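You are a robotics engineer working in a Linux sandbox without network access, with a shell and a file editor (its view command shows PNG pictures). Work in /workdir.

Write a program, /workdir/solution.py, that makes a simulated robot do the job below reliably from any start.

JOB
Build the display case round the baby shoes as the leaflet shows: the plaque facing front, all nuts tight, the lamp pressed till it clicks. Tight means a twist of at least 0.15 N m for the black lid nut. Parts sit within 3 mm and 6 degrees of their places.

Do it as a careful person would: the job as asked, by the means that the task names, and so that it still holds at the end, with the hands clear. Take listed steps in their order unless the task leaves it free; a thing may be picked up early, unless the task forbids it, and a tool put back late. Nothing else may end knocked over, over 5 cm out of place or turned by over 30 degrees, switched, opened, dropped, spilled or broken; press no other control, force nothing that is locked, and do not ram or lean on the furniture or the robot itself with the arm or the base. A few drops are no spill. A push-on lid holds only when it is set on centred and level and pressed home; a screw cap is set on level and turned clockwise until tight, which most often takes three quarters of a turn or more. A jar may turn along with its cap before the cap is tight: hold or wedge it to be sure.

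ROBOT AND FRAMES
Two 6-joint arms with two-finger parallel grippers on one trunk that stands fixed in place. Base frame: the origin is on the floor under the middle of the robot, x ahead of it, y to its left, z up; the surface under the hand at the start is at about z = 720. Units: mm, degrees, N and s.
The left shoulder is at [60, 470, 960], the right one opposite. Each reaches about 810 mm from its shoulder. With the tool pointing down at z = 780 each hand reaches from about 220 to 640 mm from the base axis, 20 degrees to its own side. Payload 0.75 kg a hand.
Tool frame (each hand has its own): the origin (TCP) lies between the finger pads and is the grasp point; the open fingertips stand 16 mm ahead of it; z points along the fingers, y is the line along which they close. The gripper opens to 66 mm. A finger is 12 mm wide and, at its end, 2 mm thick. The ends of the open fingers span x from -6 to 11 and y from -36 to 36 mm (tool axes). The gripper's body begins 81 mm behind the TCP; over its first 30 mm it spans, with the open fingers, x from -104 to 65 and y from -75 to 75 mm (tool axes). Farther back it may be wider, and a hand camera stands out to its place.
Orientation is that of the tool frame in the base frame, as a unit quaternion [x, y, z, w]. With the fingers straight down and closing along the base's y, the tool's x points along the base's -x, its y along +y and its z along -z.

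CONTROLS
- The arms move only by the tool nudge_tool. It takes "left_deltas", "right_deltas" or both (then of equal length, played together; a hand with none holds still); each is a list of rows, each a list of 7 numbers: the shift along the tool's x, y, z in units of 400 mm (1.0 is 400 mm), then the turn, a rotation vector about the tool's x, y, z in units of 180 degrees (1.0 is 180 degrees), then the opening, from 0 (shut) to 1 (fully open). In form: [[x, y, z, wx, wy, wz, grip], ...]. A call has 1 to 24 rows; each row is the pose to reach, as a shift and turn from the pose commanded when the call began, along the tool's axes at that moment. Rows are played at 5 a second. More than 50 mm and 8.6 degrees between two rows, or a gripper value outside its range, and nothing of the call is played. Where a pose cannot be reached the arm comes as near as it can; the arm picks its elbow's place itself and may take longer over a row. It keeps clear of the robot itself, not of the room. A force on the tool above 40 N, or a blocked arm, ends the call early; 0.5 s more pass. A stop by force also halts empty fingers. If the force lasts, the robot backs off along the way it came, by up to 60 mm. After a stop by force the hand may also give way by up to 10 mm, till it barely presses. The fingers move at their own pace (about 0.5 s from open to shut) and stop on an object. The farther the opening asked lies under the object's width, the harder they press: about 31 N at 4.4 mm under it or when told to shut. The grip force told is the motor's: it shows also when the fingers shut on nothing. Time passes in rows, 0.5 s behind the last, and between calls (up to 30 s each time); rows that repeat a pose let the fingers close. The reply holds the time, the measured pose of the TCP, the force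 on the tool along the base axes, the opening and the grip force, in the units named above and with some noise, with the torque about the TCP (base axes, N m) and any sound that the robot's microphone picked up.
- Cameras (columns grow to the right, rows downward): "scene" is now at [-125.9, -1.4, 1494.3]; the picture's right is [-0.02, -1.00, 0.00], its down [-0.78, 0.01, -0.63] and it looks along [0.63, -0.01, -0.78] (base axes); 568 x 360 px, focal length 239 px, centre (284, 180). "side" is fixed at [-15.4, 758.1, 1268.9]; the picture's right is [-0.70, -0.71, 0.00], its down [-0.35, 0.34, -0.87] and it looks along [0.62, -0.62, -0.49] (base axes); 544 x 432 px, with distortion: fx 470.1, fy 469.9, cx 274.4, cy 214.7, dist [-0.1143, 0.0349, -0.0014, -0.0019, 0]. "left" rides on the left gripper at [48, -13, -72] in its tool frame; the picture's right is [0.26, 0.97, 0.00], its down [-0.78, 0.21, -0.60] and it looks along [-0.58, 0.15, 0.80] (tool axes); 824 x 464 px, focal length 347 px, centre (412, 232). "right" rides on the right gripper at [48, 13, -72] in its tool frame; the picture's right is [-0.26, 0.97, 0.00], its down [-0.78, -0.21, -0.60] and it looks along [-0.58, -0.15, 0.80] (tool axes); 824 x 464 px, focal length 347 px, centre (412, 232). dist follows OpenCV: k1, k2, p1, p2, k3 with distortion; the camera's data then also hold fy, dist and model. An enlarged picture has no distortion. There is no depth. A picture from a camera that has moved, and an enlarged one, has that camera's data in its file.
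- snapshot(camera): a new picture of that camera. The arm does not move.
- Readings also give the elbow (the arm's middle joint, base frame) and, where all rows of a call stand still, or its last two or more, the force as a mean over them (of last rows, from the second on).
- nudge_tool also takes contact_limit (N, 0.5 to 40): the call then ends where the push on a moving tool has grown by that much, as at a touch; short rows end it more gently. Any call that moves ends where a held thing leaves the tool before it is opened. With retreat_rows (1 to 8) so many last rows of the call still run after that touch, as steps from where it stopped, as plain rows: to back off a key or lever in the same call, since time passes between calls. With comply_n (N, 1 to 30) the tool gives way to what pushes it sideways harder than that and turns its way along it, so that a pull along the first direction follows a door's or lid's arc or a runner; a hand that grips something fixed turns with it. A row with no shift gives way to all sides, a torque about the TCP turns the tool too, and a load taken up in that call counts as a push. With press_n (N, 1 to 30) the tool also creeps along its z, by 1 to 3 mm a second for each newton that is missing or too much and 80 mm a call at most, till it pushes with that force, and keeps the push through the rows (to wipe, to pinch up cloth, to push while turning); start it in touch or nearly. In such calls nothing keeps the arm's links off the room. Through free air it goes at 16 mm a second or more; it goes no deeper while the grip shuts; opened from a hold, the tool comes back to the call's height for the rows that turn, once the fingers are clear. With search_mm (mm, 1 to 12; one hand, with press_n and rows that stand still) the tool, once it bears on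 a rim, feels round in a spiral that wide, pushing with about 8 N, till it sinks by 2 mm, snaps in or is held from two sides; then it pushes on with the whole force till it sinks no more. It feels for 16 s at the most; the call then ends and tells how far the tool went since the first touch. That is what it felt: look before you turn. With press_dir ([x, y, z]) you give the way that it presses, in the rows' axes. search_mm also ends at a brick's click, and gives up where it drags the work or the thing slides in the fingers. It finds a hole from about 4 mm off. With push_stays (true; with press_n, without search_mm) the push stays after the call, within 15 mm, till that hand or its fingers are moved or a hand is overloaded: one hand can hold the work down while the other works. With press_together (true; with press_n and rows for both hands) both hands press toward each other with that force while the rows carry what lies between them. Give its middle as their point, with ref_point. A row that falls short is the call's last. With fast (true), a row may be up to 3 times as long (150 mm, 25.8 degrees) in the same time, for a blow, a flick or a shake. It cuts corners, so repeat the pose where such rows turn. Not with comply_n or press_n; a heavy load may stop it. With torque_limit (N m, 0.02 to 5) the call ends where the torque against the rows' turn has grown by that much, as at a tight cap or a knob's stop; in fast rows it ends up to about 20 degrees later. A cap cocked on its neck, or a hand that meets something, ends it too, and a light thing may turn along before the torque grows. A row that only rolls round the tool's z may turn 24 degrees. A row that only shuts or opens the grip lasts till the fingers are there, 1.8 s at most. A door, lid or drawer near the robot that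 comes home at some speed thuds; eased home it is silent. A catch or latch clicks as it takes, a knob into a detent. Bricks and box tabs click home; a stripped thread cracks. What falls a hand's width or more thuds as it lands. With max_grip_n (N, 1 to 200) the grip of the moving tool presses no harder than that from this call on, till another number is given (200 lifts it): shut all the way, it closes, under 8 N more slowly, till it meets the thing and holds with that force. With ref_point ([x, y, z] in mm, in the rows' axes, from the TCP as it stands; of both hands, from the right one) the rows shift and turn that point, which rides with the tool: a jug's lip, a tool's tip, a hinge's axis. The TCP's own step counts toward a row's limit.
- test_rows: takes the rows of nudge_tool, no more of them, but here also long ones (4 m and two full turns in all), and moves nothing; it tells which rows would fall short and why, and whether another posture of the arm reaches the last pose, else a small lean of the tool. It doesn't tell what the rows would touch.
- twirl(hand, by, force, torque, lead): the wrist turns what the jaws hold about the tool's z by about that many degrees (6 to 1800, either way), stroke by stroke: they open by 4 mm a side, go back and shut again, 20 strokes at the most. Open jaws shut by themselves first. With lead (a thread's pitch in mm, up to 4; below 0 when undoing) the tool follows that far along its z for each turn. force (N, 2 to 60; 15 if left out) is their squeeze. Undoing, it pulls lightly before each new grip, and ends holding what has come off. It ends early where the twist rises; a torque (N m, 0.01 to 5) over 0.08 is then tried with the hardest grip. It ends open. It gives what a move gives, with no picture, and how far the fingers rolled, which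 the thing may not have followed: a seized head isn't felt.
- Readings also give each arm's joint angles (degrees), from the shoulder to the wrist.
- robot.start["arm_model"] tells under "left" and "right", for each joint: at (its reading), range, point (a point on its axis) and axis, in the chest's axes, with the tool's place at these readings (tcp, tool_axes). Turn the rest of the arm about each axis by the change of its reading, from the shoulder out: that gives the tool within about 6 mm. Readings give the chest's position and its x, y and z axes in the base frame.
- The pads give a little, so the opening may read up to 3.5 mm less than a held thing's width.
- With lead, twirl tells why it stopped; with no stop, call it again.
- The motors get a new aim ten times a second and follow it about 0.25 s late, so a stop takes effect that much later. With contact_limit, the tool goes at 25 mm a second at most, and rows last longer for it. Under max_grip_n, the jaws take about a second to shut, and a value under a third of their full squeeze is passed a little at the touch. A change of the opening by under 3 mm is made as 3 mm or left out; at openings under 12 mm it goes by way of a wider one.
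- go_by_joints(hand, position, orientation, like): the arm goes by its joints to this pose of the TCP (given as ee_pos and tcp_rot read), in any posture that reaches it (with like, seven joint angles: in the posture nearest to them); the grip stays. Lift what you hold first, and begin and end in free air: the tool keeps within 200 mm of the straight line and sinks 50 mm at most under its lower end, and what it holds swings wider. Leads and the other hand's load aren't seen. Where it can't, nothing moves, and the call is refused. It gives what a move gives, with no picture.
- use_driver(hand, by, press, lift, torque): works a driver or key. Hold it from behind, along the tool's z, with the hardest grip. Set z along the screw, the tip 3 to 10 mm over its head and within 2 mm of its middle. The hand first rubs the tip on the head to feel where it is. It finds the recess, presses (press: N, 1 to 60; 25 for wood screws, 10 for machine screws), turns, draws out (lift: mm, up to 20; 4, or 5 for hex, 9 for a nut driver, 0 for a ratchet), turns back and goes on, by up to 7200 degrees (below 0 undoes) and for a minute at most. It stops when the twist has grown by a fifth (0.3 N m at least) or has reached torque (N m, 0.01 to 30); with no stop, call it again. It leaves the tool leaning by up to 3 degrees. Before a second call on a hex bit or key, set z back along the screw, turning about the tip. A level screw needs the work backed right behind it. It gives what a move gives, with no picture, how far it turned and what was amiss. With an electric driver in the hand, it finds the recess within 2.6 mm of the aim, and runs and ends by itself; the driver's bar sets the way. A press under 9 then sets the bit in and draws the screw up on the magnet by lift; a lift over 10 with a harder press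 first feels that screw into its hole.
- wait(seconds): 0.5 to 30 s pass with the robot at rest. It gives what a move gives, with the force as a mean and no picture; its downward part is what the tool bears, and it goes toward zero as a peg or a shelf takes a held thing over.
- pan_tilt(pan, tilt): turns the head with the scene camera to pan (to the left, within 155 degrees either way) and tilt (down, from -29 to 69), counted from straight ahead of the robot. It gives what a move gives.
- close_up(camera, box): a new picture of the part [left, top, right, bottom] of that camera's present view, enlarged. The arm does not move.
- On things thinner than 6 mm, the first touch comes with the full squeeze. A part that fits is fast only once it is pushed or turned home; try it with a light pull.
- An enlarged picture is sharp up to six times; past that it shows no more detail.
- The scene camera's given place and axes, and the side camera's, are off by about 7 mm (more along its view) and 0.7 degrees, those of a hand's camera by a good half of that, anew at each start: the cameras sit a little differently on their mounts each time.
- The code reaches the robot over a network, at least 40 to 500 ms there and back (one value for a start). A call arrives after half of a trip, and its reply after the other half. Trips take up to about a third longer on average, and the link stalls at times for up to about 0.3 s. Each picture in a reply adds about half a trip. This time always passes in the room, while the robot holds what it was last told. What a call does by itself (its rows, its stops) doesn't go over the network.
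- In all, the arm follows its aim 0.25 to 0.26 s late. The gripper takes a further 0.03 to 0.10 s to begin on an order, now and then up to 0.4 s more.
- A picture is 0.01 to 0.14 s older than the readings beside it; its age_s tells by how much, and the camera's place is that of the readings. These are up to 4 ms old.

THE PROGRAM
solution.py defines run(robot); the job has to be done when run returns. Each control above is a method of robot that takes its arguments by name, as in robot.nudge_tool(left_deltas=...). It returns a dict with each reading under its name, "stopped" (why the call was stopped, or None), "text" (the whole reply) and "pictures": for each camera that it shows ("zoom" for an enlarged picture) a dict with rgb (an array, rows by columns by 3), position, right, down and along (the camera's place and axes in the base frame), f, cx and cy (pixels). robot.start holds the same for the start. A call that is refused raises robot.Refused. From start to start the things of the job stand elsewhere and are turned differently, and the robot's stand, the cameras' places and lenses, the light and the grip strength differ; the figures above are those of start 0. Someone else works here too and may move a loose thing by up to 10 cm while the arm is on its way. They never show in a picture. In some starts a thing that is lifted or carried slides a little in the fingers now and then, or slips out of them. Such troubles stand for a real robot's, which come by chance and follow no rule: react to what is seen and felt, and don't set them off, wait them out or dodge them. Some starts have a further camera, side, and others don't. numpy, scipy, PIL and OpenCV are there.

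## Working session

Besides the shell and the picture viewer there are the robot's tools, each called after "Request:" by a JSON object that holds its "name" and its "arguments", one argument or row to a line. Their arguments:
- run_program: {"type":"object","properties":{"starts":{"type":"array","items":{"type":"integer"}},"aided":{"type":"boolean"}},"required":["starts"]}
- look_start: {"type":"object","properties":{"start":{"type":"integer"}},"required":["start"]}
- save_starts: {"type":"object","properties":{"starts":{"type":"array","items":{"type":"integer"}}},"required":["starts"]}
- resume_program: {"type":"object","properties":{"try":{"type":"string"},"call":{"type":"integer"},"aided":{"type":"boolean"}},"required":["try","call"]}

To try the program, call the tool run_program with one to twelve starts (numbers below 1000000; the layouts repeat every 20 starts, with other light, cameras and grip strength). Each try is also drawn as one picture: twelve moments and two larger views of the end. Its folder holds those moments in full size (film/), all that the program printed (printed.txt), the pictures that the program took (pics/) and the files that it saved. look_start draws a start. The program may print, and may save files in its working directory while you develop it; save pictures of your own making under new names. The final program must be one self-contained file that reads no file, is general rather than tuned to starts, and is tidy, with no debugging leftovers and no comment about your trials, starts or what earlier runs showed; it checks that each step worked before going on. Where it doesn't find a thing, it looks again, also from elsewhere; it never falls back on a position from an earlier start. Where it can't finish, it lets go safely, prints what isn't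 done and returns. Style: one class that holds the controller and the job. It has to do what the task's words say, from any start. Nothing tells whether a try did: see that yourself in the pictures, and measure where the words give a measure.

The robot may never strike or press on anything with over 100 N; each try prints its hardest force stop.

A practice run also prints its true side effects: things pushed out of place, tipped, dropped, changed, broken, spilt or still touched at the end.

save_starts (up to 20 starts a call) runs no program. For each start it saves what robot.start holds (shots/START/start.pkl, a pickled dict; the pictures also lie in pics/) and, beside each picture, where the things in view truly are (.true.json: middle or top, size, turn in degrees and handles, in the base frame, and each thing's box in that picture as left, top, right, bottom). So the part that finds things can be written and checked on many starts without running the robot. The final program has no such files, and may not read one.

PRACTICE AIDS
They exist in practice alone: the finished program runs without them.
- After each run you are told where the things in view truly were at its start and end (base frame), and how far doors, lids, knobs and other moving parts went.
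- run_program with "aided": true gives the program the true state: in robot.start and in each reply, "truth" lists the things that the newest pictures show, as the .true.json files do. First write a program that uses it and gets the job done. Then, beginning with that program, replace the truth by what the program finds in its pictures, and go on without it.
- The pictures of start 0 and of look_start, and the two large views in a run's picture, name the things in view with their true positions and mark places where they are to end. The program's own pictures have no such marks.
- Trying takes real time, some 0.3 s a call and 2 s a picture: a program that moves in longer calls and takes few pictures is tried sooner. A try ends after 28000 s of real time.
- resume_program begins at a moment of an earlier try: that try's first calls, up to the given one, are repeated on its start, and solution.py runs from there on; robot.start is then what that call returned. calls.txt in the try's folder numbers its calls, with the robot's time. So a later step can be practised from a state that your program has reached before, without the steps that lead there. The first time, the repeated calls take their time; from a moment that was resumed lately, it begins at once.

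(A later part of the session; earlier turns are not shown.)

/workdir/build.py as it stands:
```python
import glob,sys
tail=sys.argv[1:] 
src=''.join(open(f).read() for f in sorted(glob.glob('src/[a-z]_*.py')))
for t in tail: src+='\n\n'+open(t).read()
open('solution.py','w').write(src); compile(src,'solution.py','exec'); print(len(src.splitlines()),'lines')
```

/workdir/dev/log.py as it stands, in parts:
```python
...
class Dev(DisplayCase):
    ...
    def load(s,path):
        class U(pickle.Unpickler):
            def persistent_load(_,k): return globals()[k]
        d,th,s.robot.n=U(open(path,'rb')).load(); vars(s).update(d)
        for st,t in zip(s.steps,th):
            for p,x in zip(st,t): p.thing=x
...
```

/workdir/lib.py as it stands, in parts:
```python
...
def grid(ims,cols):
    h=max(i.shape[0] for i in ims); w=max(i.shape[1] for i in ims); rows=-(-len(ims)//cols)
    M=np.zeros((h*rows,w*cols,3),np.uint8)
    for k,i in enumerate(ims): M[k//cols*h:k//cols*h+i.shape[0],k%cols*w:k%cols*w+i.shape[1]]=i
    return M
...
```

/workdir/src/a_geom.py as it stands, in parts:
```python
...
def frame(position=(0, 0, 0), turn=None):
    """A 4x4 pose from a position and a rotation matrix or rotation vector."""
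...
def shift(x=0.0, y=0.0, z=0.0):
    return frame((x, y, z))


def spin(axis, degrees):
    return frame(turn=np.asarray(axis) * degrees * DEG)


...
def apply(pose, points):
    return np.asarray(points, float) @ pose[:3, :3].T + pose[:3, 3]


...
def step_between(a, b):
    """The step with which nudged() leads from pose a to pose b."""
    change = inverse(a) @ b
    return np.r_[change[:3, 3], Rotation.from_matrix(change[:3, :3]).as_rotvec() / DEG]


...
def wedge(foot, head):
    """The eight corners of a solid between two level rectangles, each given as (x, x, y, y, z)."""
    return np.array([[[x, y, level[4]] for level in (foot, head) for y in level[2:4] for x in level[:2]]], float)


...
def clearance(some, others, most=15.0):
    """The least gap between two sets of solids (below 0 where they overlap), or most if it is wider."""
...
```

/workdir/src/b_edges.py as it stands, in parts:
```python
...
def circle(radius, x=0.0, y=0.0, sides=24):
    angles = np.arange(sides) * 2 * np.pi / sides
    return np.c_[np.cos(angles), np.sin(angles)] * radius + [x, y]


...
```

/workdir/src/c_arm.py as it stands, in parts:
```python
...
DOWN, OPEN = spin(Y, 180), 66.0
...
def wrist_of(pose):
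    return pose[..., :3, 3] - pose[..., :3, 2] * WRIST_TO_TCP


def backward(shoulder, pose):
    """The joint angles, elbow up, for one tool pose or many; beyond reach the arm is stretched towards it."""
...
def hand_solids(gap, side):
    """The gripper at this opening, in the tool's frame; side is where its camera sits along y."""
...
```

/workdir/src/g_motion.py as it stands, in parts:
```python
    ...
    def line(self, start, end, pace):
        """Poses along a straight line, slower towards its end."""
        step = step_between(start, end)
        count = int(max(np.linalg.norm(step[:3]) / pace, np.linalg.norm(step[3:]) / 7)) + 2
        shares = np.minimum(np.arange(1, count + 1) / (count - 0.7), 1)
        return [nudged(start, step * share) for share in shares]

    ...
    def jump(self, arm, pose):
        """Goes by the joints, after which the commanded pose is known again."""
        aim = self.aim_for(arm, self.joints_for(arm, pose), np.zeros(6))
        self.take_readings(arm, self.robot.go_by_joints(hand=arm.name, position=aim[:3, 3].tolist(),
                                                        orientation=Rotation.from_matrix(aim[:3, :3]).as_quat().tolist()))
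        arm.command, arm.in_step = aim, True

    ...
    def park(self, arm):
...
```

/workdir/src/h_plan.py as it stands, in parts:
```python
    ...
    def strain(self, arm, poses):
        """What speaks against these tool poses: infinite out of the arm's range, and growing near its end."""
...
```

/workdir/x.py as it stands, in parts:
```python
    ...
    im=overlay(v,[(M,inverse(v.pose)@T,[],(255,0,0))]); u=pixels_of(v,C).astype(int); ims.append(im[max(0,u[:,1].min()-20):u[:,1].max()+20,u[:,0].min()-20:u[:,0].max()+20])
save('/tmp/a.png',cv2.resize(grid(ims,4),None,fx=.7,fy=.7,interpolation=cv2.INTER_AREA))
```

View /tmp/a.jpg

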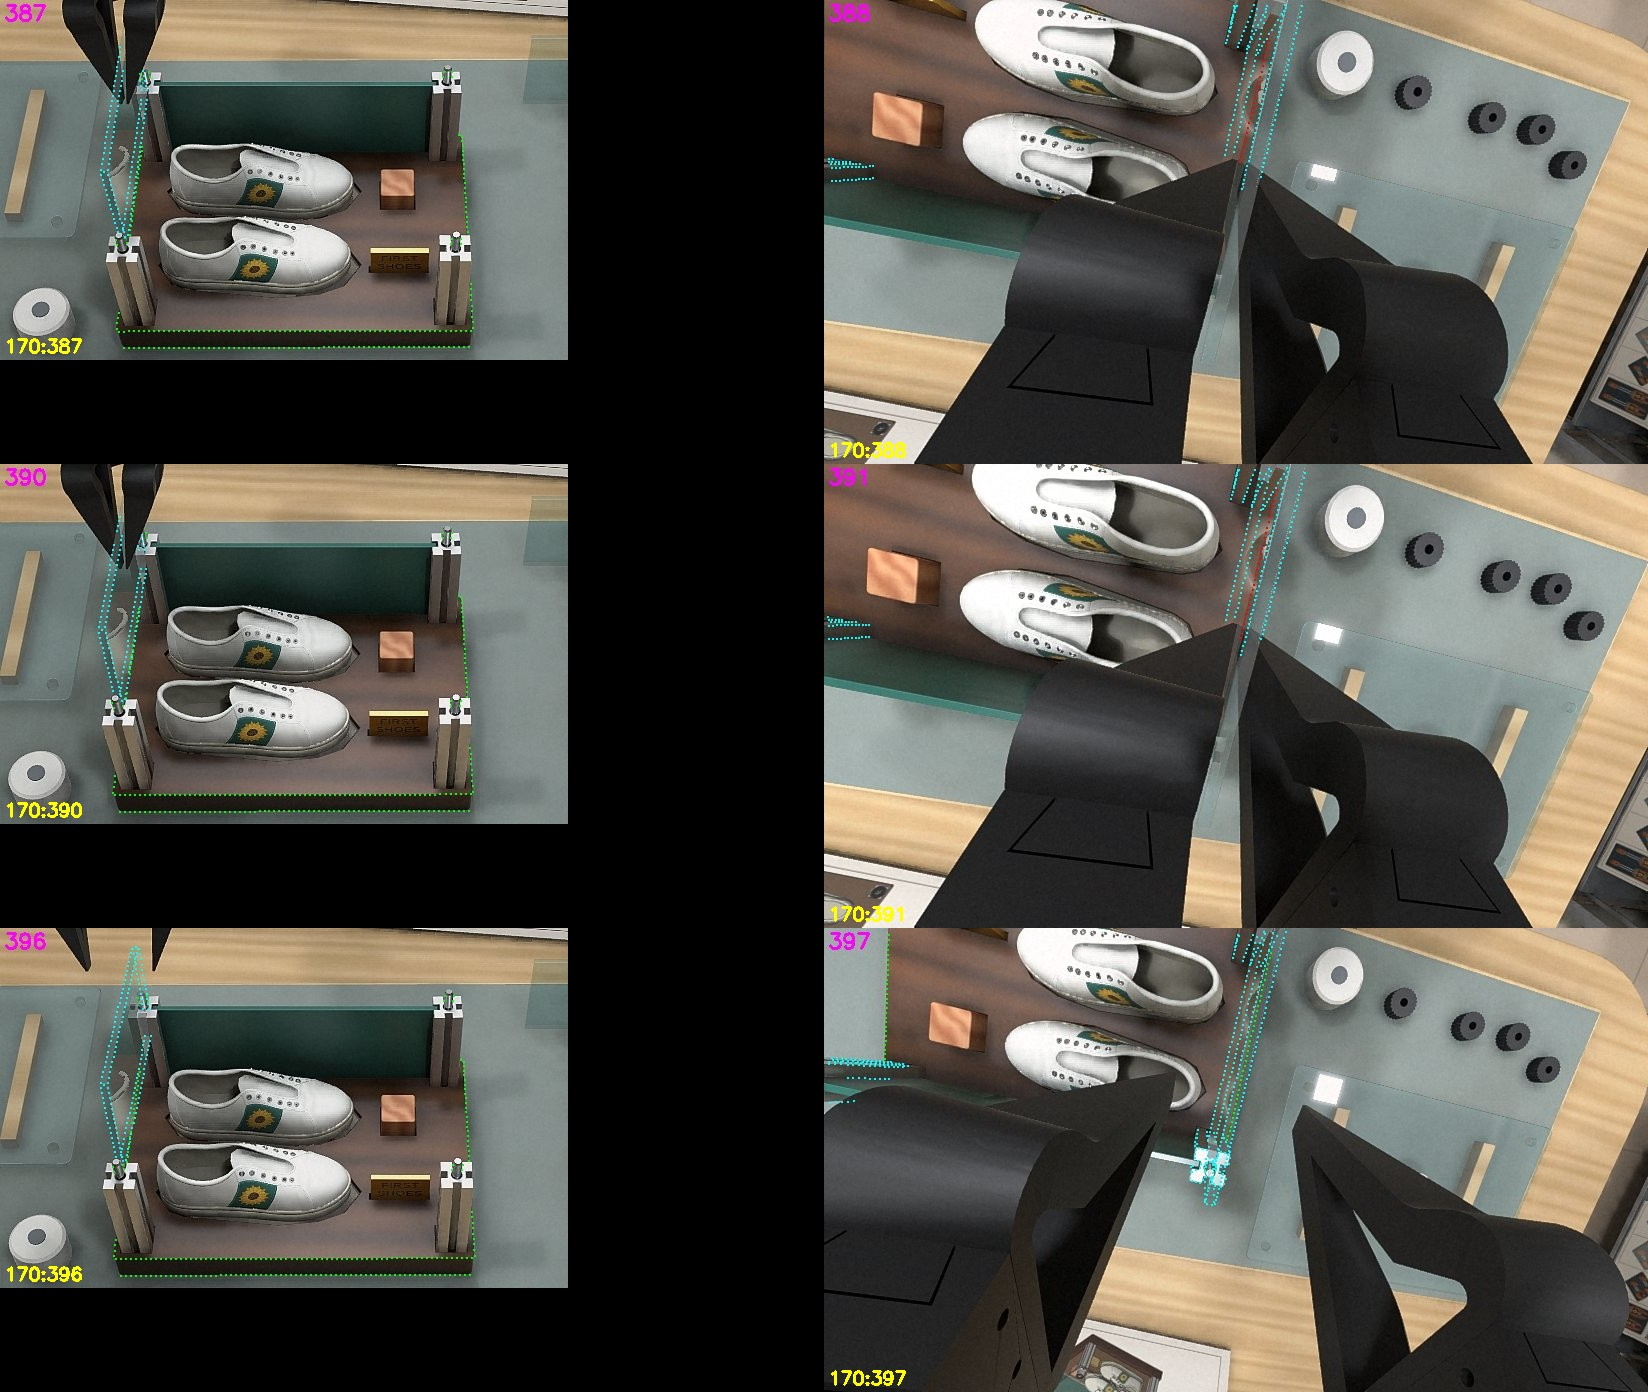

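```bash
cd /workdir && for s in 165 170; do echo == $s; head -3 runs/015_start$s/log.txt | cut -c1-200; grep -n -B7 "FAIL" runs/015_start$s/log.txt | grep -v "see.*\(base\|post\)" | cut -c1-190; done;  grep -n -B9 "FAIL the fing" runs/015_start174/log.txt | grep -v "see.*\(base\|post\)" | cut -c1-190; ls runs/015_start165 | head -40
```

```text
== 165
[10 t6]      see scene mat ok m0.83 n193 [-0.4 -0.1  3.4  0.  -0.2 -0. ] sd [0.2 0.3 0.2 0.1 0.  0. ]
[10 t6] survey lost [] base [398.7  24.4 752. ]
[10 t6] PLAN shoe [32. 26. -4.] right tilt -20.0 hold [15.   0.  15.9] cost 2.29  
656-[627 t864] PLAN nut [ 70.  105.   81.5] left tilt 0.0 hold [0.  0.  7.5] cost 2.06  
659-[630 t874]      see left nut ok m0.83 n72 [-1.1  1.3  4.1 -0.2 -0.2  8.1] sd [0.2 0.1 0.6 0.6 0.6 2.7]
662-[632 t876]      see left nut NO m0.18 n84 [ 2.6 -1.2  1.1  1.2  0.4 -0.1] sd [0.3 0.1 0.5 0.9 0.9 3.9]
663:[632 t876] FAIL the nut is not where it was
--
910-[866 t1274]      see left lamp ok m0.92 n79 [-2.5 -1.5  1.5 -3.8  1.3 -0.5] sd [0.3 0.2 0.5 0.5 0.8 2.1]
915-[868 t1276]      see left lamp ok m0.90 n83 [-1.1 -0.6 -0.8 -1.9  1.  -0.2] sd [0.2 0.1 0.5 0.4 0.6 1.5]
916-[872 t1284]   close miss [ 21.1  18.4 -44.    0.1   1.5  -0.9] gap 0.0 force 26.1 False
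917:[872 t1284] FAIL the fingers missed the lamp
== 170
[10 t5]      see scene mat ok m0.87 n191 [-0.7 -0.2  2.7 -0.  -0.3 -0. ] sd [0.2 0.3 0.2 0.1 0.  0. ]
[10 t5] survey lost [] base [400.4  51.5 752. ]
[10 t5] PLAN shoe [32. 26. -4.] right tilt -30.0 hold [15.   0.  16.5] cost 2.87  
767-[673 t823]      see left nut ok m0.84 n80 [ 1.6 -0.6  2.4 -0.4  0.  -3.3] sd [0.2 0.2 0.4 0.5 0.5 1.5]
768-[673 t823] released [ 0.4  0.4  2.1  0.   0.7 -2.4]
769-[673 t823] PLAN nut [ -70.  -105.    81.5] left tilt -10.0 hold [0.  0.  8.5] cost 2.31  
770-[678 t834]      see left nut ok m0.80 n64 [-0.7 -0.3  4.  -0.5  1.  -1.3] sd [0.1 0.1 0.7 0.7 0.6 2.8]
771-[680 t836]      see left nut NO m0.11 n82 [ 5.1 -2.1  2.9  2.   0.7 -2.2] sd [0.2 0.1 0.9 0.9 0.9 3.9]
772:[680 t836] FAIL the nut is not where it was
773-[680 t836] PLAN nut [-70.  105.   81.5] left tilt -5.0 hold [0. 0. 8.] cost 2.12  
774-[682 t838]      see left nut NO m0.07 n66 [ 3.2  1.2  1.2 -1.7 -2.1 -2. ] sd [0.4 0.2 2.2 1.3 1.3 5.5]
775:[682 t838] FAIL the nut is not where it was
776:[682 t838] FAIL no way to bring a lamp to its place
734-[646 t1047]      see left nut ok m0.81 n86 [ 0.3 -0.6  2.8 -0.3  0.4 -1.5] sd [0.1 0.2 0.3 0.5 0.5 1.5]
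735-[646 t1047] released [ 0.5  0.2  1.7 -0.1 -0.  -1.3]
736-[646 t1047] PLAN lamp [ 0.   0.  81.5] right tilt -15.0 hold [ 0.   0.  18.5] cost 1.83  
739-[653 t1068]      see right lamp ok m0.86 n125 [-4.  -2.6  1.5 -7.1  7.2  1.3] sd [0.1 0.2 0.3 0.3 0.3 1.5]
741-[655 t1071]      see right lamp ok m0.85 n144 [-0.7 -1.   0.6 -1.3  1.2 -0.2] sd [0.1 0.2 0.2 0.2 0.2 1.1]
742-[660 t1077]   close miss [-86.   58.6 -86.2  -8.   -3.7  42.1] gap 0.0 force 22.7 False
743:[660 t1077] FAIL the fingers missed the lamp
calls.txt
ck10.pkl
ck106.pkl
ck134.pkl
ck175.pkl
ck226.pkl
ck268.pkl
ck309.pkl
ck349.pkl
ck400.pkl
ck441.pkl
ck480.pkl
ck50.pkl
ck510.pkl
ck627.pkl
ck632.pkl
ck751.pkl
ck79.pkl
ck862.pkl
ck872.pkl
film
film.png
kept.pkl
log.txt
moves.pkl
ov
pics
printed.txt
solution.py
```

```bash
cd /workdir && python3 dev/sheet.py /tmp/a.jpg runs/015_start165 630 632 866 868 runs/015_start170 678 680 runs/015_start174 653 655 -c 2 -s 0.9; sed -n '/^\[86[3-9]/,/^\[873/p' runs/015_start165/log.txt | grep -v " see " | cut -c1-250; grep -n "^ *\(869\|870\|871\|872\)\b" runs/015_start165/calls.txt | cut -c1-300;  grep -n "^ *\(65[0-9]\|660\)\b" runs/015_start174/calls.txt | cut -c1-300
```

```text
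[872 t1284]   close miss [ 21.1  18.4 -44.    0.1   1.5  -0.9] gap 0.0 force 26.1 False
[872 t1284] FAIL the fingers missed the lamp
[874 t1289] END cpu 47.73
869:869 1278.8 s nudge_tool
870:870 1281.5 s nudge_tool
871:871 1282.5 s nudge_tool
872:872 1284.0 s nudge_tool
650:650 1062.3 s nudge_tool
651:651 1067.0 s nudge_tool
652:652 1068.5 s nudge_tool
653:653 1068.7 s snapshot
654:654 1071.0 s nudge_tool
655:655 1071.2 s snapshot
656:656 1072.3 s nudge_tool
657:657 1073.2 s nudge_tool
658:658 1074.9 s nudge_tool
659:659 1075.8 s nudge_tool
660:660 1077.2 s nudge_tool
```

View /tmp/a.jpg

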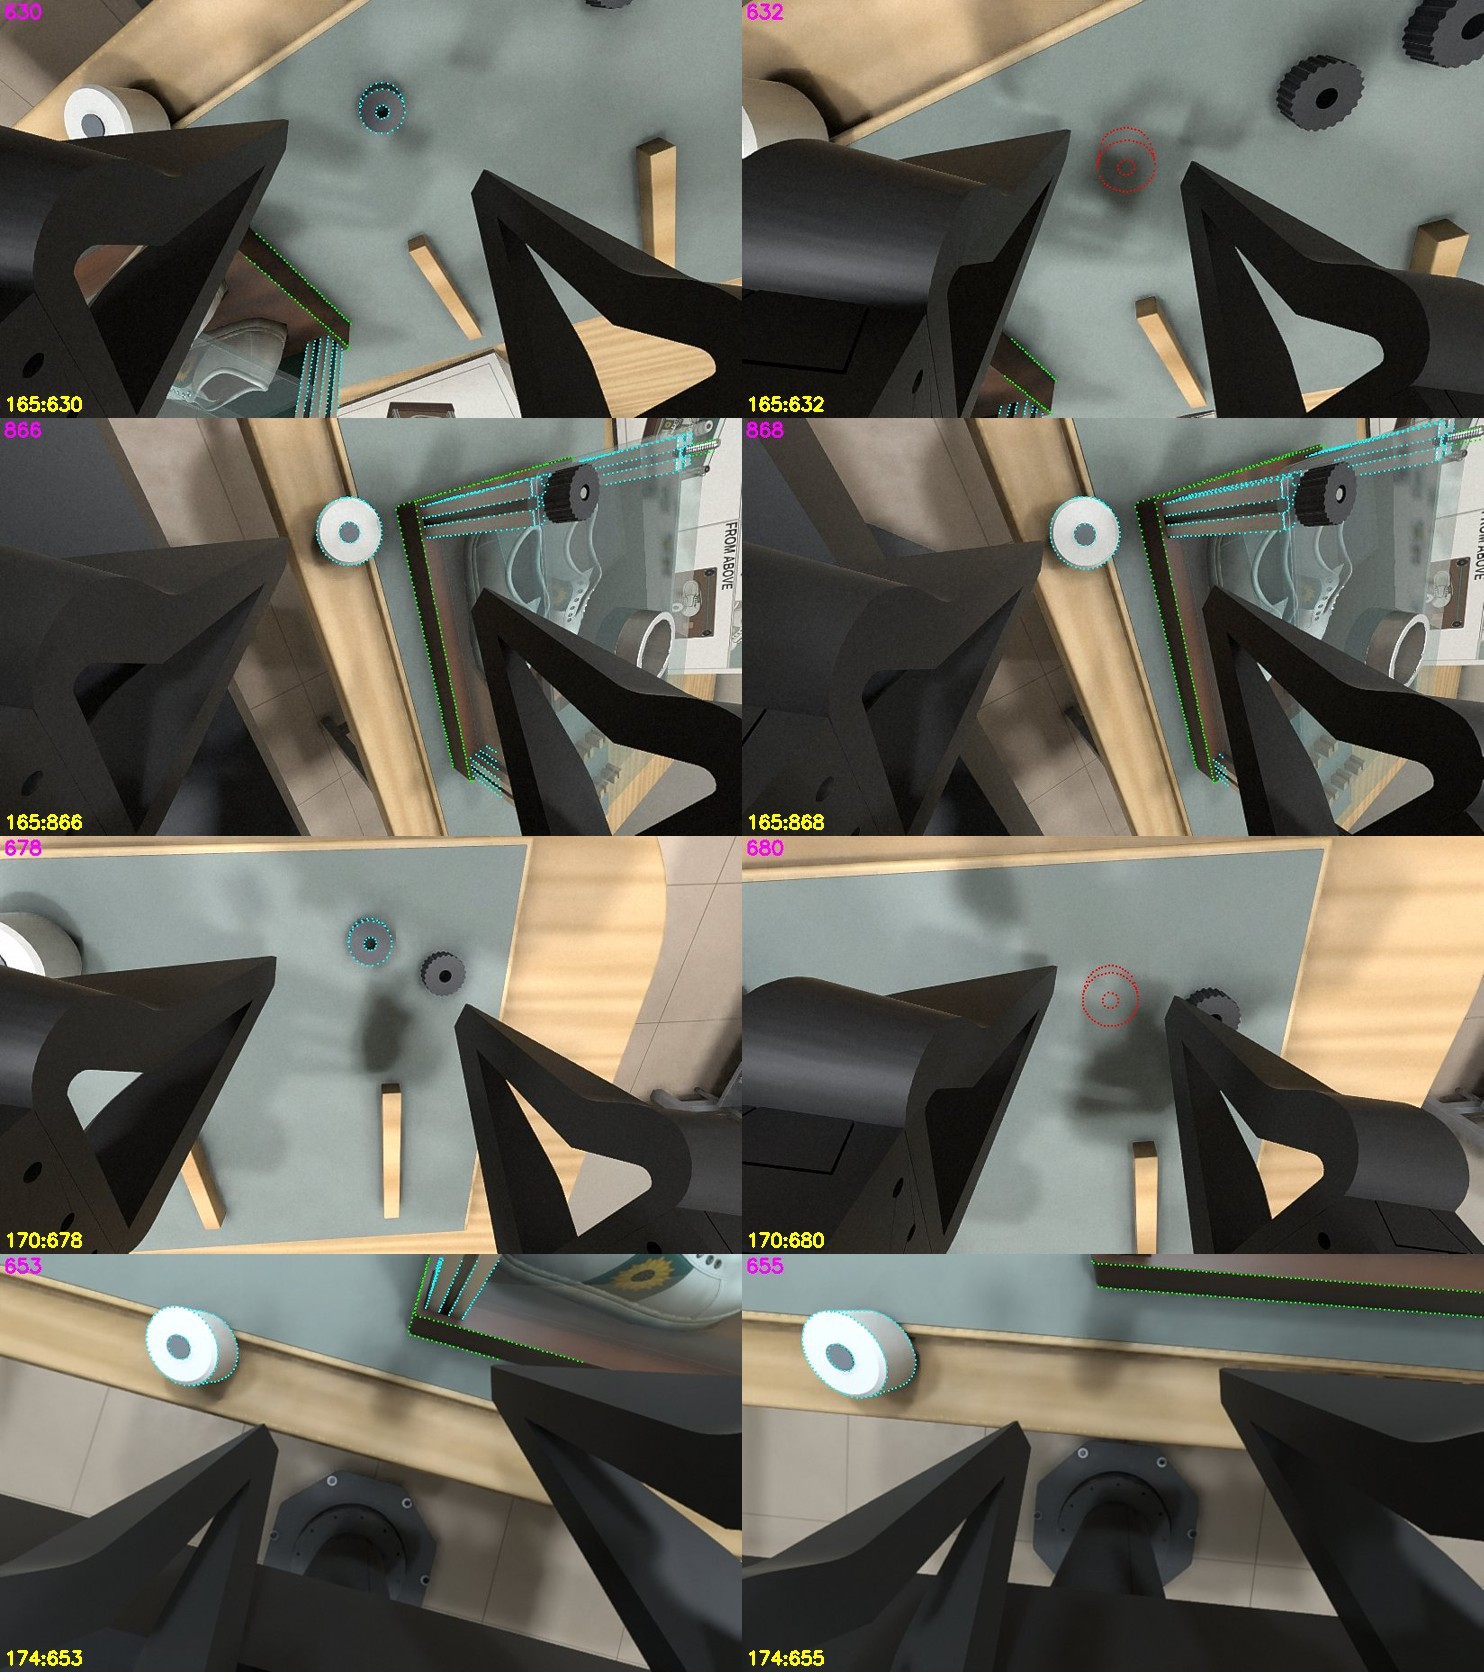

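```bash
cd /workdir
cat > dev/r3.py <<'E'
def run(robot):
    job=Dev(robot); arm=job.arms[1]
    for a in job.arms: job.park(a)
    job.jump(arm,shift(330,-100,900)@DOWN)
    rng=np.random.default_rng(0); out=[]
    while len(out)<500:
        p=frame([rng.uniform(180,340),rng.uniform(-250,150),rng.uniform(730,900)])@spin(Z,rng.uniform(0,360))@spin(Y,rng.uniform(0,50))@spin(Z,rng.uniform(0,360))@DOWN
        q=backward(arm.shoulder,p)
        if not np.isfinite(job.strain(arm,p)) or wrist_of(p)[0]>260: continue
        row=(step_between(arm.command,p)/[400,400,400,180,180,180]).tolist()+[1]
        try: r=robot.test_rows(right_deltas=[row]); t=r['text']
        except robot.Refused as e: t='REFUSED '+str(e)
        out.append((p,q,t))
    pickle.dump(out,open('probe.pkl','wb'))
    print(list(r.keys())); print(out[0][2][:600])
E
python3 build.py dev/log.py dev/r3.py; python3 dev/test_plan.py
```

```text
1474 lines
(0, 0) 8.9 shoe:r-45@30>l+25/6 shoe:XXXX plaq:r-25@10/3 cube:r+0/7 RELAY cube:l-30/4 post:l+40d/7 post:l-25/2 post:l-35/3 post:l+50d/9 green panel:XXXX shor:r-30@45>l-25@-15/5 shor:r-25@15/4 long:r-35@30/5 lid:l+5/0 nut:l-35/4 nut:l+5/2 nut:l-10/3 nut:l+0/2 lamp:l+5/1
(-50, 0) 10.6 shoe:r-45@30>l+25/6 shoe:r-30@30/7 plaq:r-15@10/2 cube:r-30/4 post:l-35/3 post:l-20/1 post:l-35/3 post:l+35d/6 gree:r-25@45>l-30@-15/7 shor:r-35@45>l-20@-15/5 shor:r-10@15/2 long:r-30/2 lid:l+0/0 nut:l-30/3 nut:l+0/2 nut:l+5/2 nut:l+0/2 lamp:l+0/1
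(-50, -50) 11.8 shoe:r-30@30/5 shoe:r-20@15/4 plaq:r+0/1 cube:r+15/2 post:r-40/4 post:l-20/1 post:l-30/2 post:l-50/5 gree:r-20@45>l-35@-15/6 shor:r-30@45>l-25@-15/5 shor:r+0/1 long:r-15/1 lid:l+5/0 nut:l-40/4 nut:l+0/2 nut:l-15/3 nut:l+0/2 lamp:l+5/1
(-50, -100) 9.4 shoe:r-25@15/3 shoe:r+10@15/3 plaq:r+5@-10/1 cube:r+10/1 post:r-30/2 post:l-30/2 post:r-40/4 post:l-40/4 gree:r-25@30/4 shor:r-30@45>l-25@-15/5 shor:r+0/0 long:r+5/0 lid:l-15/1 nut:l+45/7 nut:l-10/2 nut:l-25/3 nut:l+0/2 lamp:l-20/2
(-50, -150) 7.3 shoe:r-20/2 shoe:r+5/2 plaq:r-15@-10/1 cube:r-5/1 post:r-20/1 post:l-40/4 post:r-30/2 post:r+35d/5 gree:r-15@15/3 shor:r-35@15/5 shor:r+0/0 long:r+0/0 lid:l-25/1 nut:XXXX nut:l-15/3 nut:l-40/4 nut:l+0/2 lamp:l-25/3
(-100, 0) 10.1 shoe:l+25/4 shoe:r-20@30/5 plaq:r+5@-10/2 cube:r-20/3 post:l-25/1 post:l-10/0 post:l-20/1 post:l-35/3 gree:r-10@45>l-35@-30/6 shor:r-30@45>l-25@-15/5 shor:r-5/1 long:r-20/1 lid:l+0/0 nut:l-20/3 nut:l+0/2 nut:l+0/2 nut:l-5/2 lamp:l+0/1
(-100, -50) 10.3 shoe:r-25@15/3 shoe:r+15@15/3 plaq:r+0@-10/1 cube:r+10/1 post:r-30/2 post:l-5/0 post:l-20/1 post:l-35/3 gree:r-25@30/4 shor:r-30@45>l-25@-15/5 shor:r+0/0 long:r-10/0 lid:l+0/0 nut:l-30/3 nut:l+0/2 nut:l-10/2 nut:l+0/2 lamp:l+0/1
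(-100, -100) 8.3 shoe:r-20/2 shoe:r+10/2 plaq:r-15@-10/1 cube:r-5/1 post:r-15/1 post:l-15/1 post:r-30/2 post:l-30/2 gree:r-15@15/2 shor:r-40@45>l-15@-15/5 shor:r+0/0 long:r+0/0 lid:l+5/0 nut:l-40/5 nut:l+0/2 nut:l-20/3 nut:l+0/2 lamp:l+5/2
(-100, -150) 7.7 shoe:r-5/1 shoe:r+0/2 plaq:r-15@-10/1 cube:r-10/1 post:r-5/0 post:l-30/2 post:r-20/1 post:r-35/3 gree:r-5@-15/1 shor:r-25@15/3 shor:r+0/0 long:r+0/0 lid:l-15/1 nut:XXXX nut:l-10/2 nut:l-35/4 nut:l+0/2 lamp:l-20/2
(-100, -200) 5.7 shoe:r+0/1 shoe:r+0/2 plaq:r-15@-10/1 cube:r-10/1 post:r+0/0 post:r-20/1 post:r-20/1 post:r-35/3 gree:r+0/0 shor:r-5/1 shor:r+0/0 long:r+0/0 lid:l-30/2 nut:r+25/4 nut:l-15/3 nut:l-45/5 nut:l+0/2 lamp:l-30/3
(-150, -50) 10.1 shoe:r-20/3 shoe:r+10@15/2 plaq:r-5/1 cube:r+5/1 post:r-15/1 post:l+0/0 post:l+10/0 post:l-20/1 gree:r-15@-15/2 shor:r-30@45>l-25@-15/5 shor:r+0/0 long:r+5/0 lid:l+0/0 nut:l-20/3 nut:l+0/2 nut:l-5/2 nut:l-5/2 lamp:l+0/1
(-150, -100) 7.4 shoe:r+5@15/1 shoe:r+0/2 plaq:r-15@-10/1 cube:r-10/1 post:r-5/0 post:l-5/0 post:r-20/1 post:l-20/1 gree:r-5@-15/1 shor:r-30@45>l-25@-15/5 shor:r+0/0 long:r+0/0 lid:l+0/0 nut:l-30/4 nut:l+0/2 nut:l-15/3 nut:l+0/2 lamp:l+0/1
(-150, -200) 6.1 shoe:r+0/1 shoe:r+0/2 plaq:r-15@-10/1 cube:r-10/1 post:r+0/0 post:r-15/1 post:r-10/0 post:r-25/1 gree:r+0/0 shor:r+0/0 shor:r+0/0 long:r+0/0 lid:l-20/1 nut:r+20/4 nut:l-10/2 nut:l-40/5 nut:l+0/2 lamp:r-5/2
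```

Request:
{"name": "run_program", "arguments": {
  "starts": [0]
}}

```text
start 0: the program ran to its end; ended at 130 s after 503 calls; force stops 0; side effects: none; picture: runs/016_start0/film.png
truly, at the start (base frame, mm): baby shoe middle [503.0, -135.0, 754.0], turned -90.0 degrees; baby shoe middle [425.0, -135.0, 754.0], turned -90.0 degrees; cedar cube middle [548.0, -289.0, 742.0], turned 58.0 degrees; brass plaque middle [498.0, -265.0, 746.0], turned -90.0 degrees; grooved corner post middle [645.0, 190.0, 771.0], turned -90.0 degrees; grooved corner post middle [645.0, 130.0, 771.0], turned -90.0 degrees; grooved corner post middle [645.0, 70.0, 771.0], turned -90.0 degrees; grooved corner post middle [645.0, 10.0, 771.0], turned -90.0 degrees; green back panel middle [668.0, -170.0, 768.0], turned -90.0 degrees; long clear pane middle [633.0, -170.0, 768.0], turned -90.0 degrees; short clear pane middle [598.0, -170.0, 768.0], turned -90.0 degrees; short clear pane middle [563.0, -170.0, 768.0], turned -90.0 degrees; clear case lid middle [578.0, 380.0, 751.0], turned -90.0 degrees; black lid nut middle [428.0, 492.0, 736.0], turned -90.0 degrees; black lid nut middle [428.0, 439.0, 736.0], turned -90.0 degrees; black lid nut middle [428.0, 386.0, 736.0], turned -90.0 degrees
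truly, at the end (base frame, mm): baby shoe middle [503.0, -135.0, 754.0], turned -90.0 degrees; baby shoe middle [425.0, -135.0, 754.0], turned -90.0 degrees; cedar cube middle [548.0, -289.0, 742.0], turned 58.0 degrees; brass plaque middle [498.0, -265.0, 746.0], turned -90.0 degrees; grooved corner post middle [645.0, 190.0, 771.0], turned -90.0 degrees; grooved corner post middle [645.0, 130.0, 771.0], turned -90.0 degrees; grooved corner post middle [645.0, 70.0, 771.0], turned -90.0 degrees; grooved corner post middle [645.0, 10.0, 771.0], turned -90.0 degrees; green back panel middle [668.0, -170.0, 768.0], turned -90.0 degrees; long clear pane middle [633.0, -170.0, 768.0], turned -90.0 degrees; short clear pane middle [598.0, -170.0, 768.0], turned -90.0 degrees; short clear pane middle [563.0, -170.0, 768.0], turned -90.0 degrees; clear case lid middle [578.0, 380.0, 751.0], turned -90.0 degrees; black lid nut middle [428.0, 492.0, 736.0], turned -90.0 degrees; black lid nut middle [428.0, 439.0, 736.0], turned -90.0 degrees; black lid nut middle [428.0, 386.0, 736.0], turned -90.0 degrees
['stopped', 'text', 'right hand would fall short', 'pictures']
every row is in reach
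```

```bash
cd /workdir && python3 - <<'E'
import pickle,collections,re,numpy as np,glob
exec(''.join(open(f).read() for f in sorted(glob.glob('src/[a-c]_*.py'))))
np.set_printoptions(precision=0,suppress=True,linewidth=200)
d=pickle.load(open('runs/016_start0/probe.pkl','rb'))
c=collections.Counter(re.sub(r'[\d.]+','N',t)[:260] for p,q,t in d)
for k,v in c.most_common(12): print(v,k)
import matplotlib; matplotlib.use('Agg'); import matplotlib.pyplot as plt
f,a=plt.subplots(1,3,figsize=(18,7))
for p,q,t in d:
    ok='every row is in reach' in t; w=wrist_of(p); b=apply(p,[0,0,-110])
    a[0].plot(w[0],w[1],'g.' if ok else 'rx'); a[1].plot(b[0],b[1],'g.' if ok else 'rx'); a[2].plot(q[0],w[0],'g.' if ok else 'rx')
for x in a: x.grid()
plt.savefig('/tmp/a.png',dpi=70)
E
```

```text
226 every row is in reach
99 right hand would fall short: row N (row N: the arm would meet the robot's body; short by N mm and N degrees; no clear posture reaches the last pose from here)
63 right hand would fall short: row N (row N: joint N at its end (N is at the shoulder); short by N mm and N degrees; another posture of the arm reaches the last pose)
23 right hand would fall short: row N (row N: the arm would meet the robot's body; short by N mm and N degrees; no clear posture reaches the last pose from here; it does with the tool turned by [-N, N, -N] degrees about the base axes)
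21 right hand would fall short: row N (row N: the arm would meet the robot's body; short by N mm and N degrees; no clear posture reaches the last pose from here; it does with the tool turned by [-N, N, N] degrees about the base axes)
16 right hand would fall short: row N (row N: joint N at its end (N is at the shoulder); short by N mm and N degrees; no clear posture reaches the last pose from here)
14 right hand would fall short: row N (row N: the arm would meet the robot's body; short by N mm and N degrees; no clear posture reaches the last pose from here; it does with the tool turned by [N, N, N] degrees about the base axes)
8 right hand would fall short: row N (row N: the arm would meet the robot's body; short by N mm and N degrees; no clear posture reaches the last pose from here; it does with the tool turned by [N, N, -N] degrees about the base axes)
8 right hand would fall short: row N (row N: joint N at its end (N is at the shoulder); short by N mm and N degrees; no clear posture reaches the last pose from here; it does with the tool turned by [N, N, N] degrees about the base axes)
5 right hand would fall short: row N (row N: joint N at its end (N is at the shoulder); short by N mm and N degrees; no clear posture reaches the last pose from here; it does with the tool turned by [N, N, -N] degrees about the base axes)
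5 right hand would fall short: row N (row N: joint N at its end (N is at the shoulder); short by N mm and N degrees; no clear posture reaches the last pose from here; it does with the tool turned by [-N, N, -N] degrees about the base axes)
4 right hand would fall short: row N (row N: joint N at its end (N is at the shoulder); short by N mm and N degrees; no clear posture reaches the last pose from here; it does with the tool turned by [-N, N, N] degrees about the base axes)Traceback (most recent call last):
  File "<stdin>", line 7, in <module>
ModuleNotFoundError: No module named 'matplotlib'
```

View /tmp/a.png

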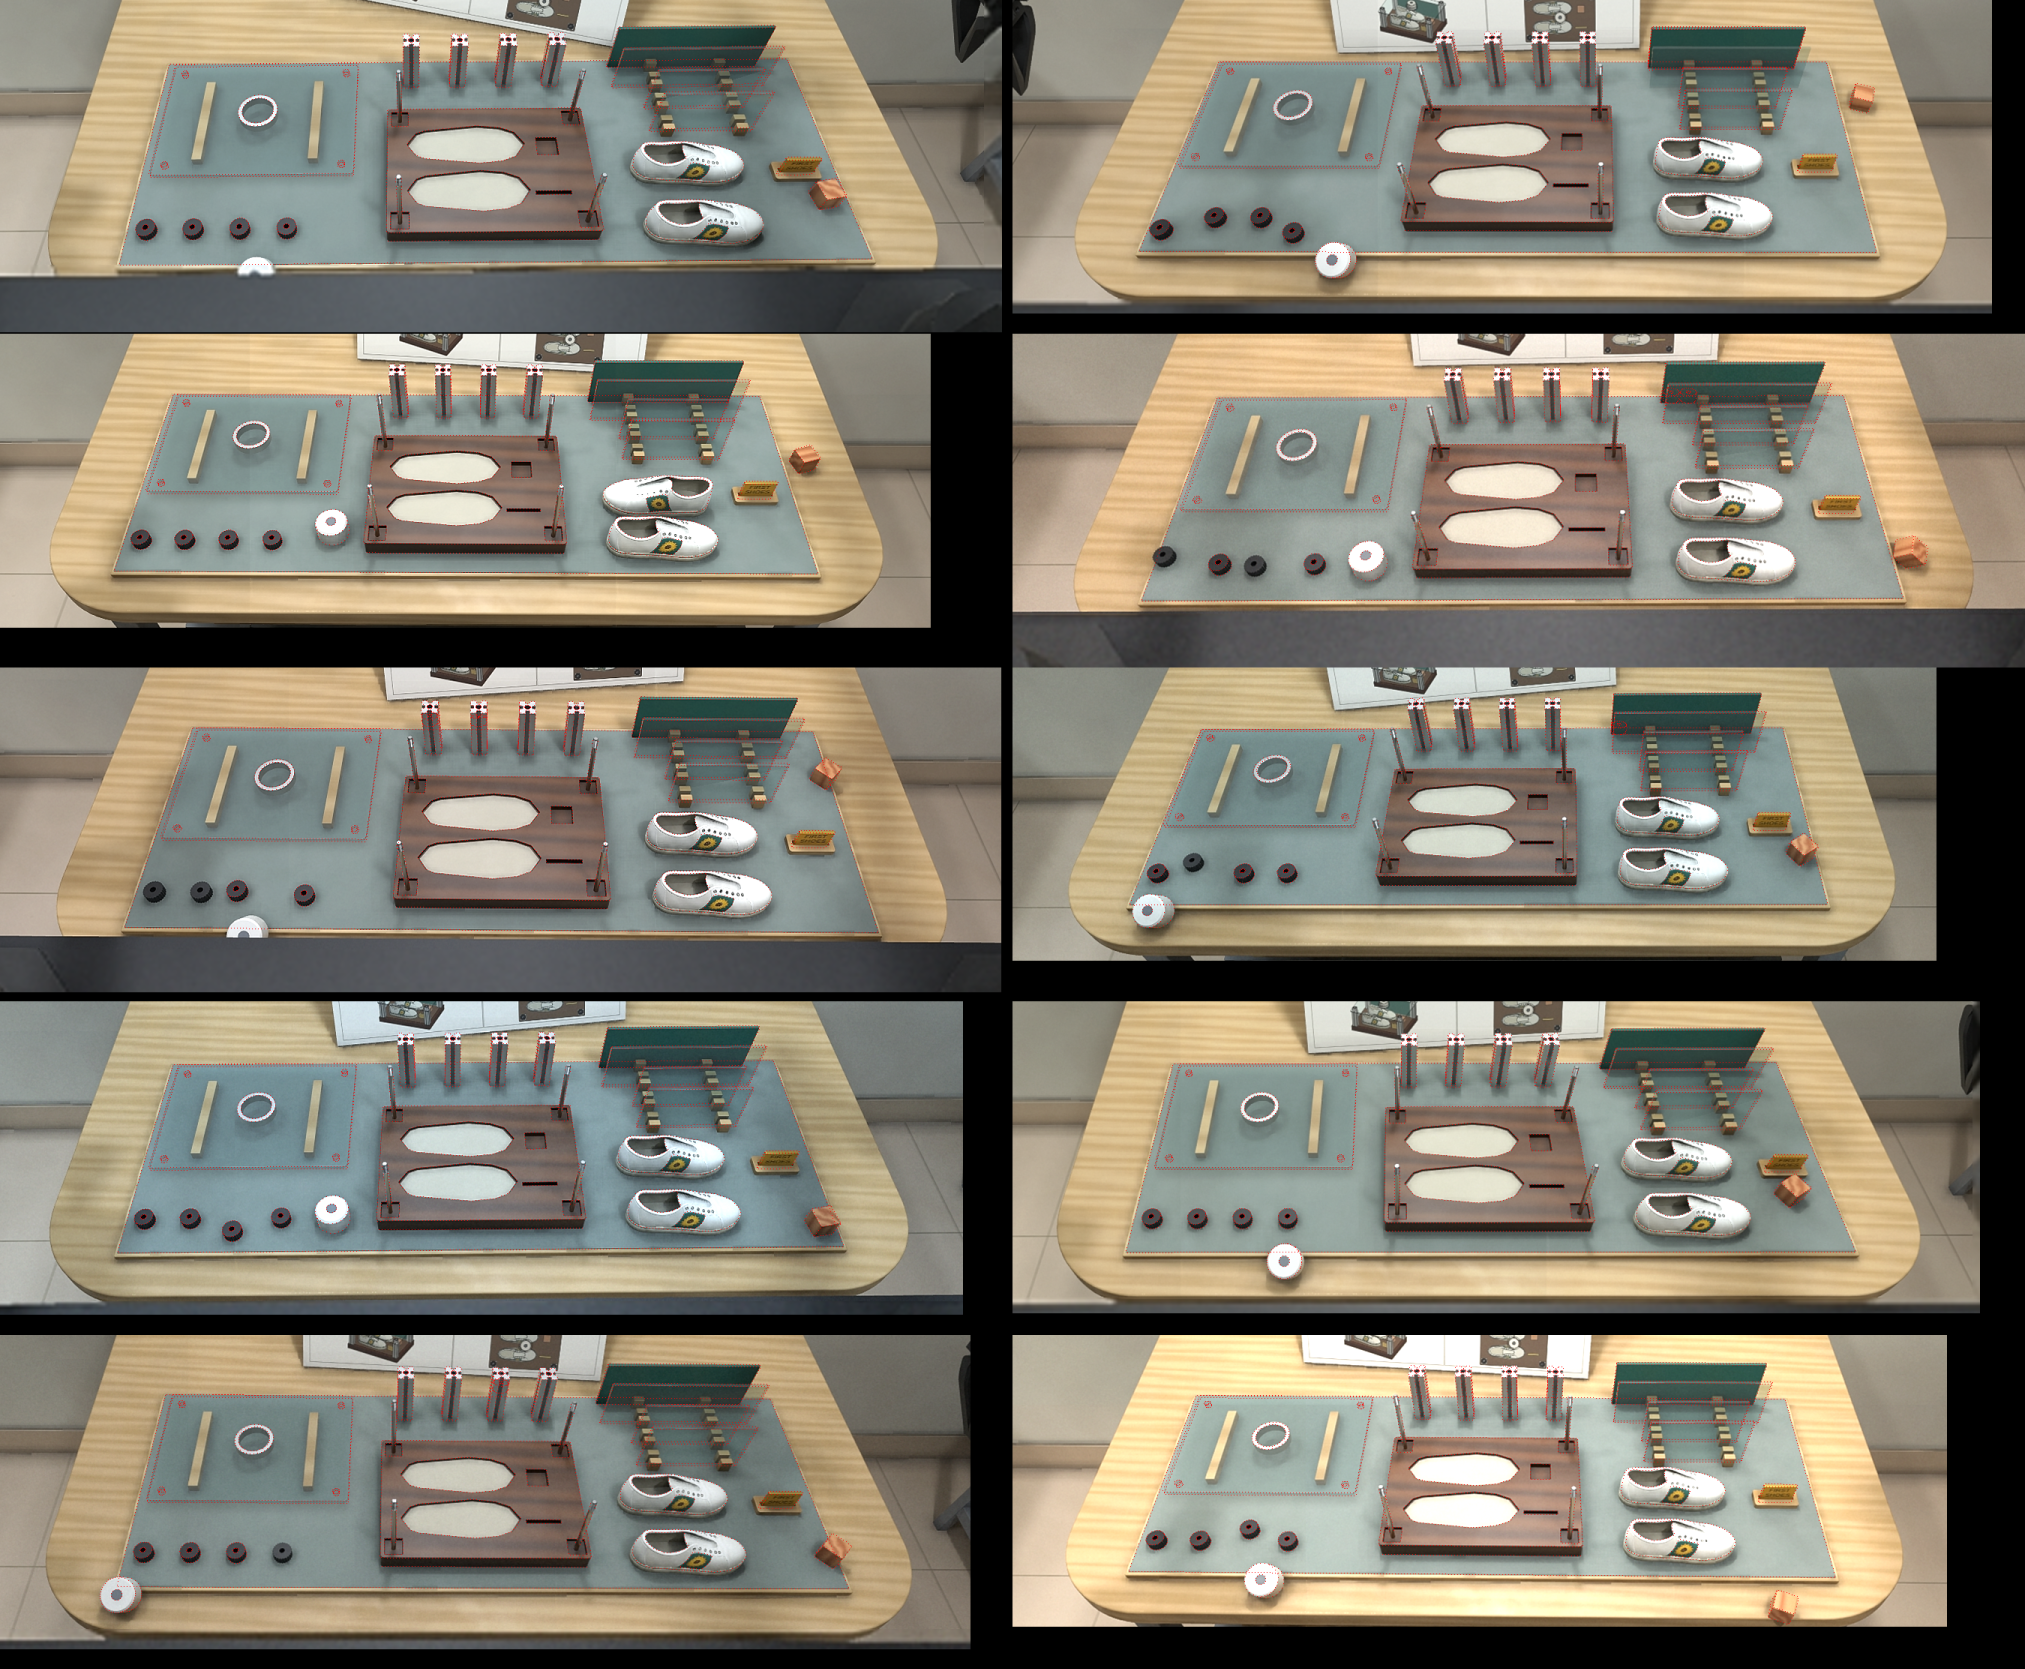

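```bash
cd /workdir && cat > /tmp/k.py <<'E'
import pickle,collections,re,numpy as np,glob
exec(''.join(open(f).read() for f in sorted(glob.glob('src/[a-c]_*.py'))))
np.set_printoptions(precision=0,suppress=True,linewidth=200)
d=[x for x in pickle.load(open('runs/016_start0/probe.pkl','rb')) if 'at its end' not in x[2]]
ok=np.array(['every row' in t for p,q,t in d]); P=np.array([p for p,q,t in d]); Q=np.array([q for p,q,t in d])
im=np.full((500,1500,3),255,np.uint8)
H=hand_solids(66,1).reshape(-1,3)
W=wrist_of(P); 
for k,f in enumerate([lambda p:wrist_of(p)[[0,1]],lambda p:wrist_of(p)[[0,2]]-[0,1000],lambda p:(apply(p,H)[:,0].min(),wrist_of(p)[1])]):
    for p,o in zip(P,ok):
        a,b=f(p); cv2.circle(im,(int(k*500+100+a*1.3),int(280-b*.8)),3,(0,160,0) if o else (0,0,255),-1)
    for x in range(0,301,50): cv2.line(im,(int(k*500+100+x*1.3),0),(int(k*500+100+x*1.3),500),(200,200,200)); cv2.putText(im,str(x),(int(k*500+100+x*1.3),15),0,.4,(0,0,0))
    for y in range(-200,301,100): cv2.putText(im,str(y),(k*500+10,int(280-y*.8)),0,.4,(0,0,0))
cv2.imwrite('/tmp/a.png',im)
print(collections.Counter(re.search(r'joint (\d)',t)[1] for p,q,t in pickle.load(open('runs/016_start0/probe.pkl','rb')) if 'at its end' in t))
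E
python3 /tmp/k.py
```

```text
Counter({'6': 100, '4': 1})
```

View /tmp/a.png

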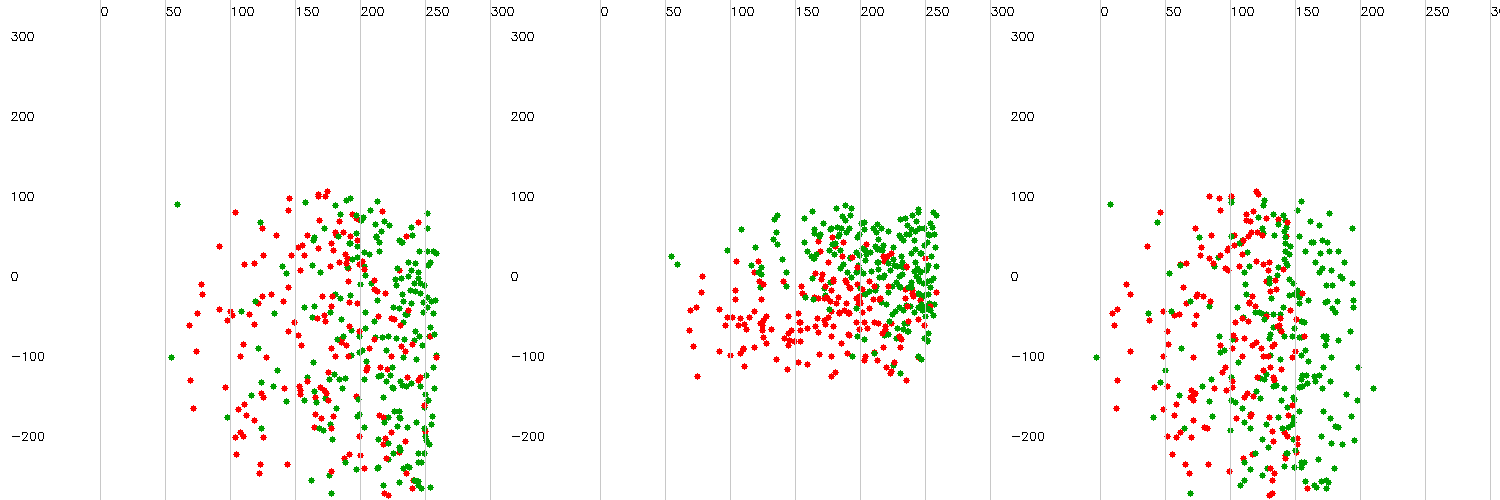

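```bash
cd /workdir && cat >> /tmp/k.py <<'E'
S=[apply(p,hand_solids(66,1)) for p in P]
res=[]
for x0 in range(110,171,10):
  for z1 in range(840,941,20):
    for z0 in (500,800,850):
        if z0>=z1: continue
        B=wedge((-100,x0,-600,600,z0),(-100,x0,-600,600,z1))
        c=np.array([clearance(s,B,80) for s in S])
        th=np.sort(c); err=[((c<=t)&ok).sum()+((c>t)&~ok).sum() for t in th]; k=np.argmin(err)
        res.append((err[k],x0,z0,z1,round(th[k]),round(c[~ok].max()),int(((c<=c[~ok].max())&ok).sum())))
for r in sorted(res)[:10]: print(r)
for r in sorted(res,key=lambda r:r[-1])[:10]: print(r)
print(len(ok),ok.sum())
E
python3 /tmp/k.py
```

```text
Counter({'6': 100, '4': 1})
(np.int64(14), 170, 500, 840, -5, 33, 159)
(np.int64(14), 170, 800, 840, -5, 33, 159)
(np.int64(18), 160, 500, 840, 2, 41, 174)
(np.int64(18), 160, 800, 840, 2, 41, 174)
(np.int64(25), 150, 500, 840, 11, 50, 176)
(np.int64(25), 150, 800, 840, 11, 50, 176)
(np.int64(27), 170, 500, 860, -14, 28, 183)
(np.int64(27), 170, 800, 860, -14, 28, 183)
(np.int64(35), 140, 500, 840, 13, 58, 175)
(np.int64(35), 140, 800, 840, 13, 58, 175)
(np.int64(78), 170, 500, 940, -36, 1, 156)
(np.int64(79), 170, 800, 940, -35, 1, 156)
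(np.int64(88), 150, 500, 940, -29, 21, 159)
(np.int64(88), 150, 800, 940, -29, 21, 159)
(np.int64(84), 160, 500, 940, -37, 11, 159)
(np.int64(85), 160, 800, 940, -37, 11, 159)
(np.int64(14), 170, 500, 840, -5, 33, 159)
(np.int64(14), 170, 800, 840, -5, 33, 159)
(np.int64(86), 140, 500, 940, -19, 31, 160)
(np.int64(86), 140, 800, 940, -19, 31, 160)
399 226
```

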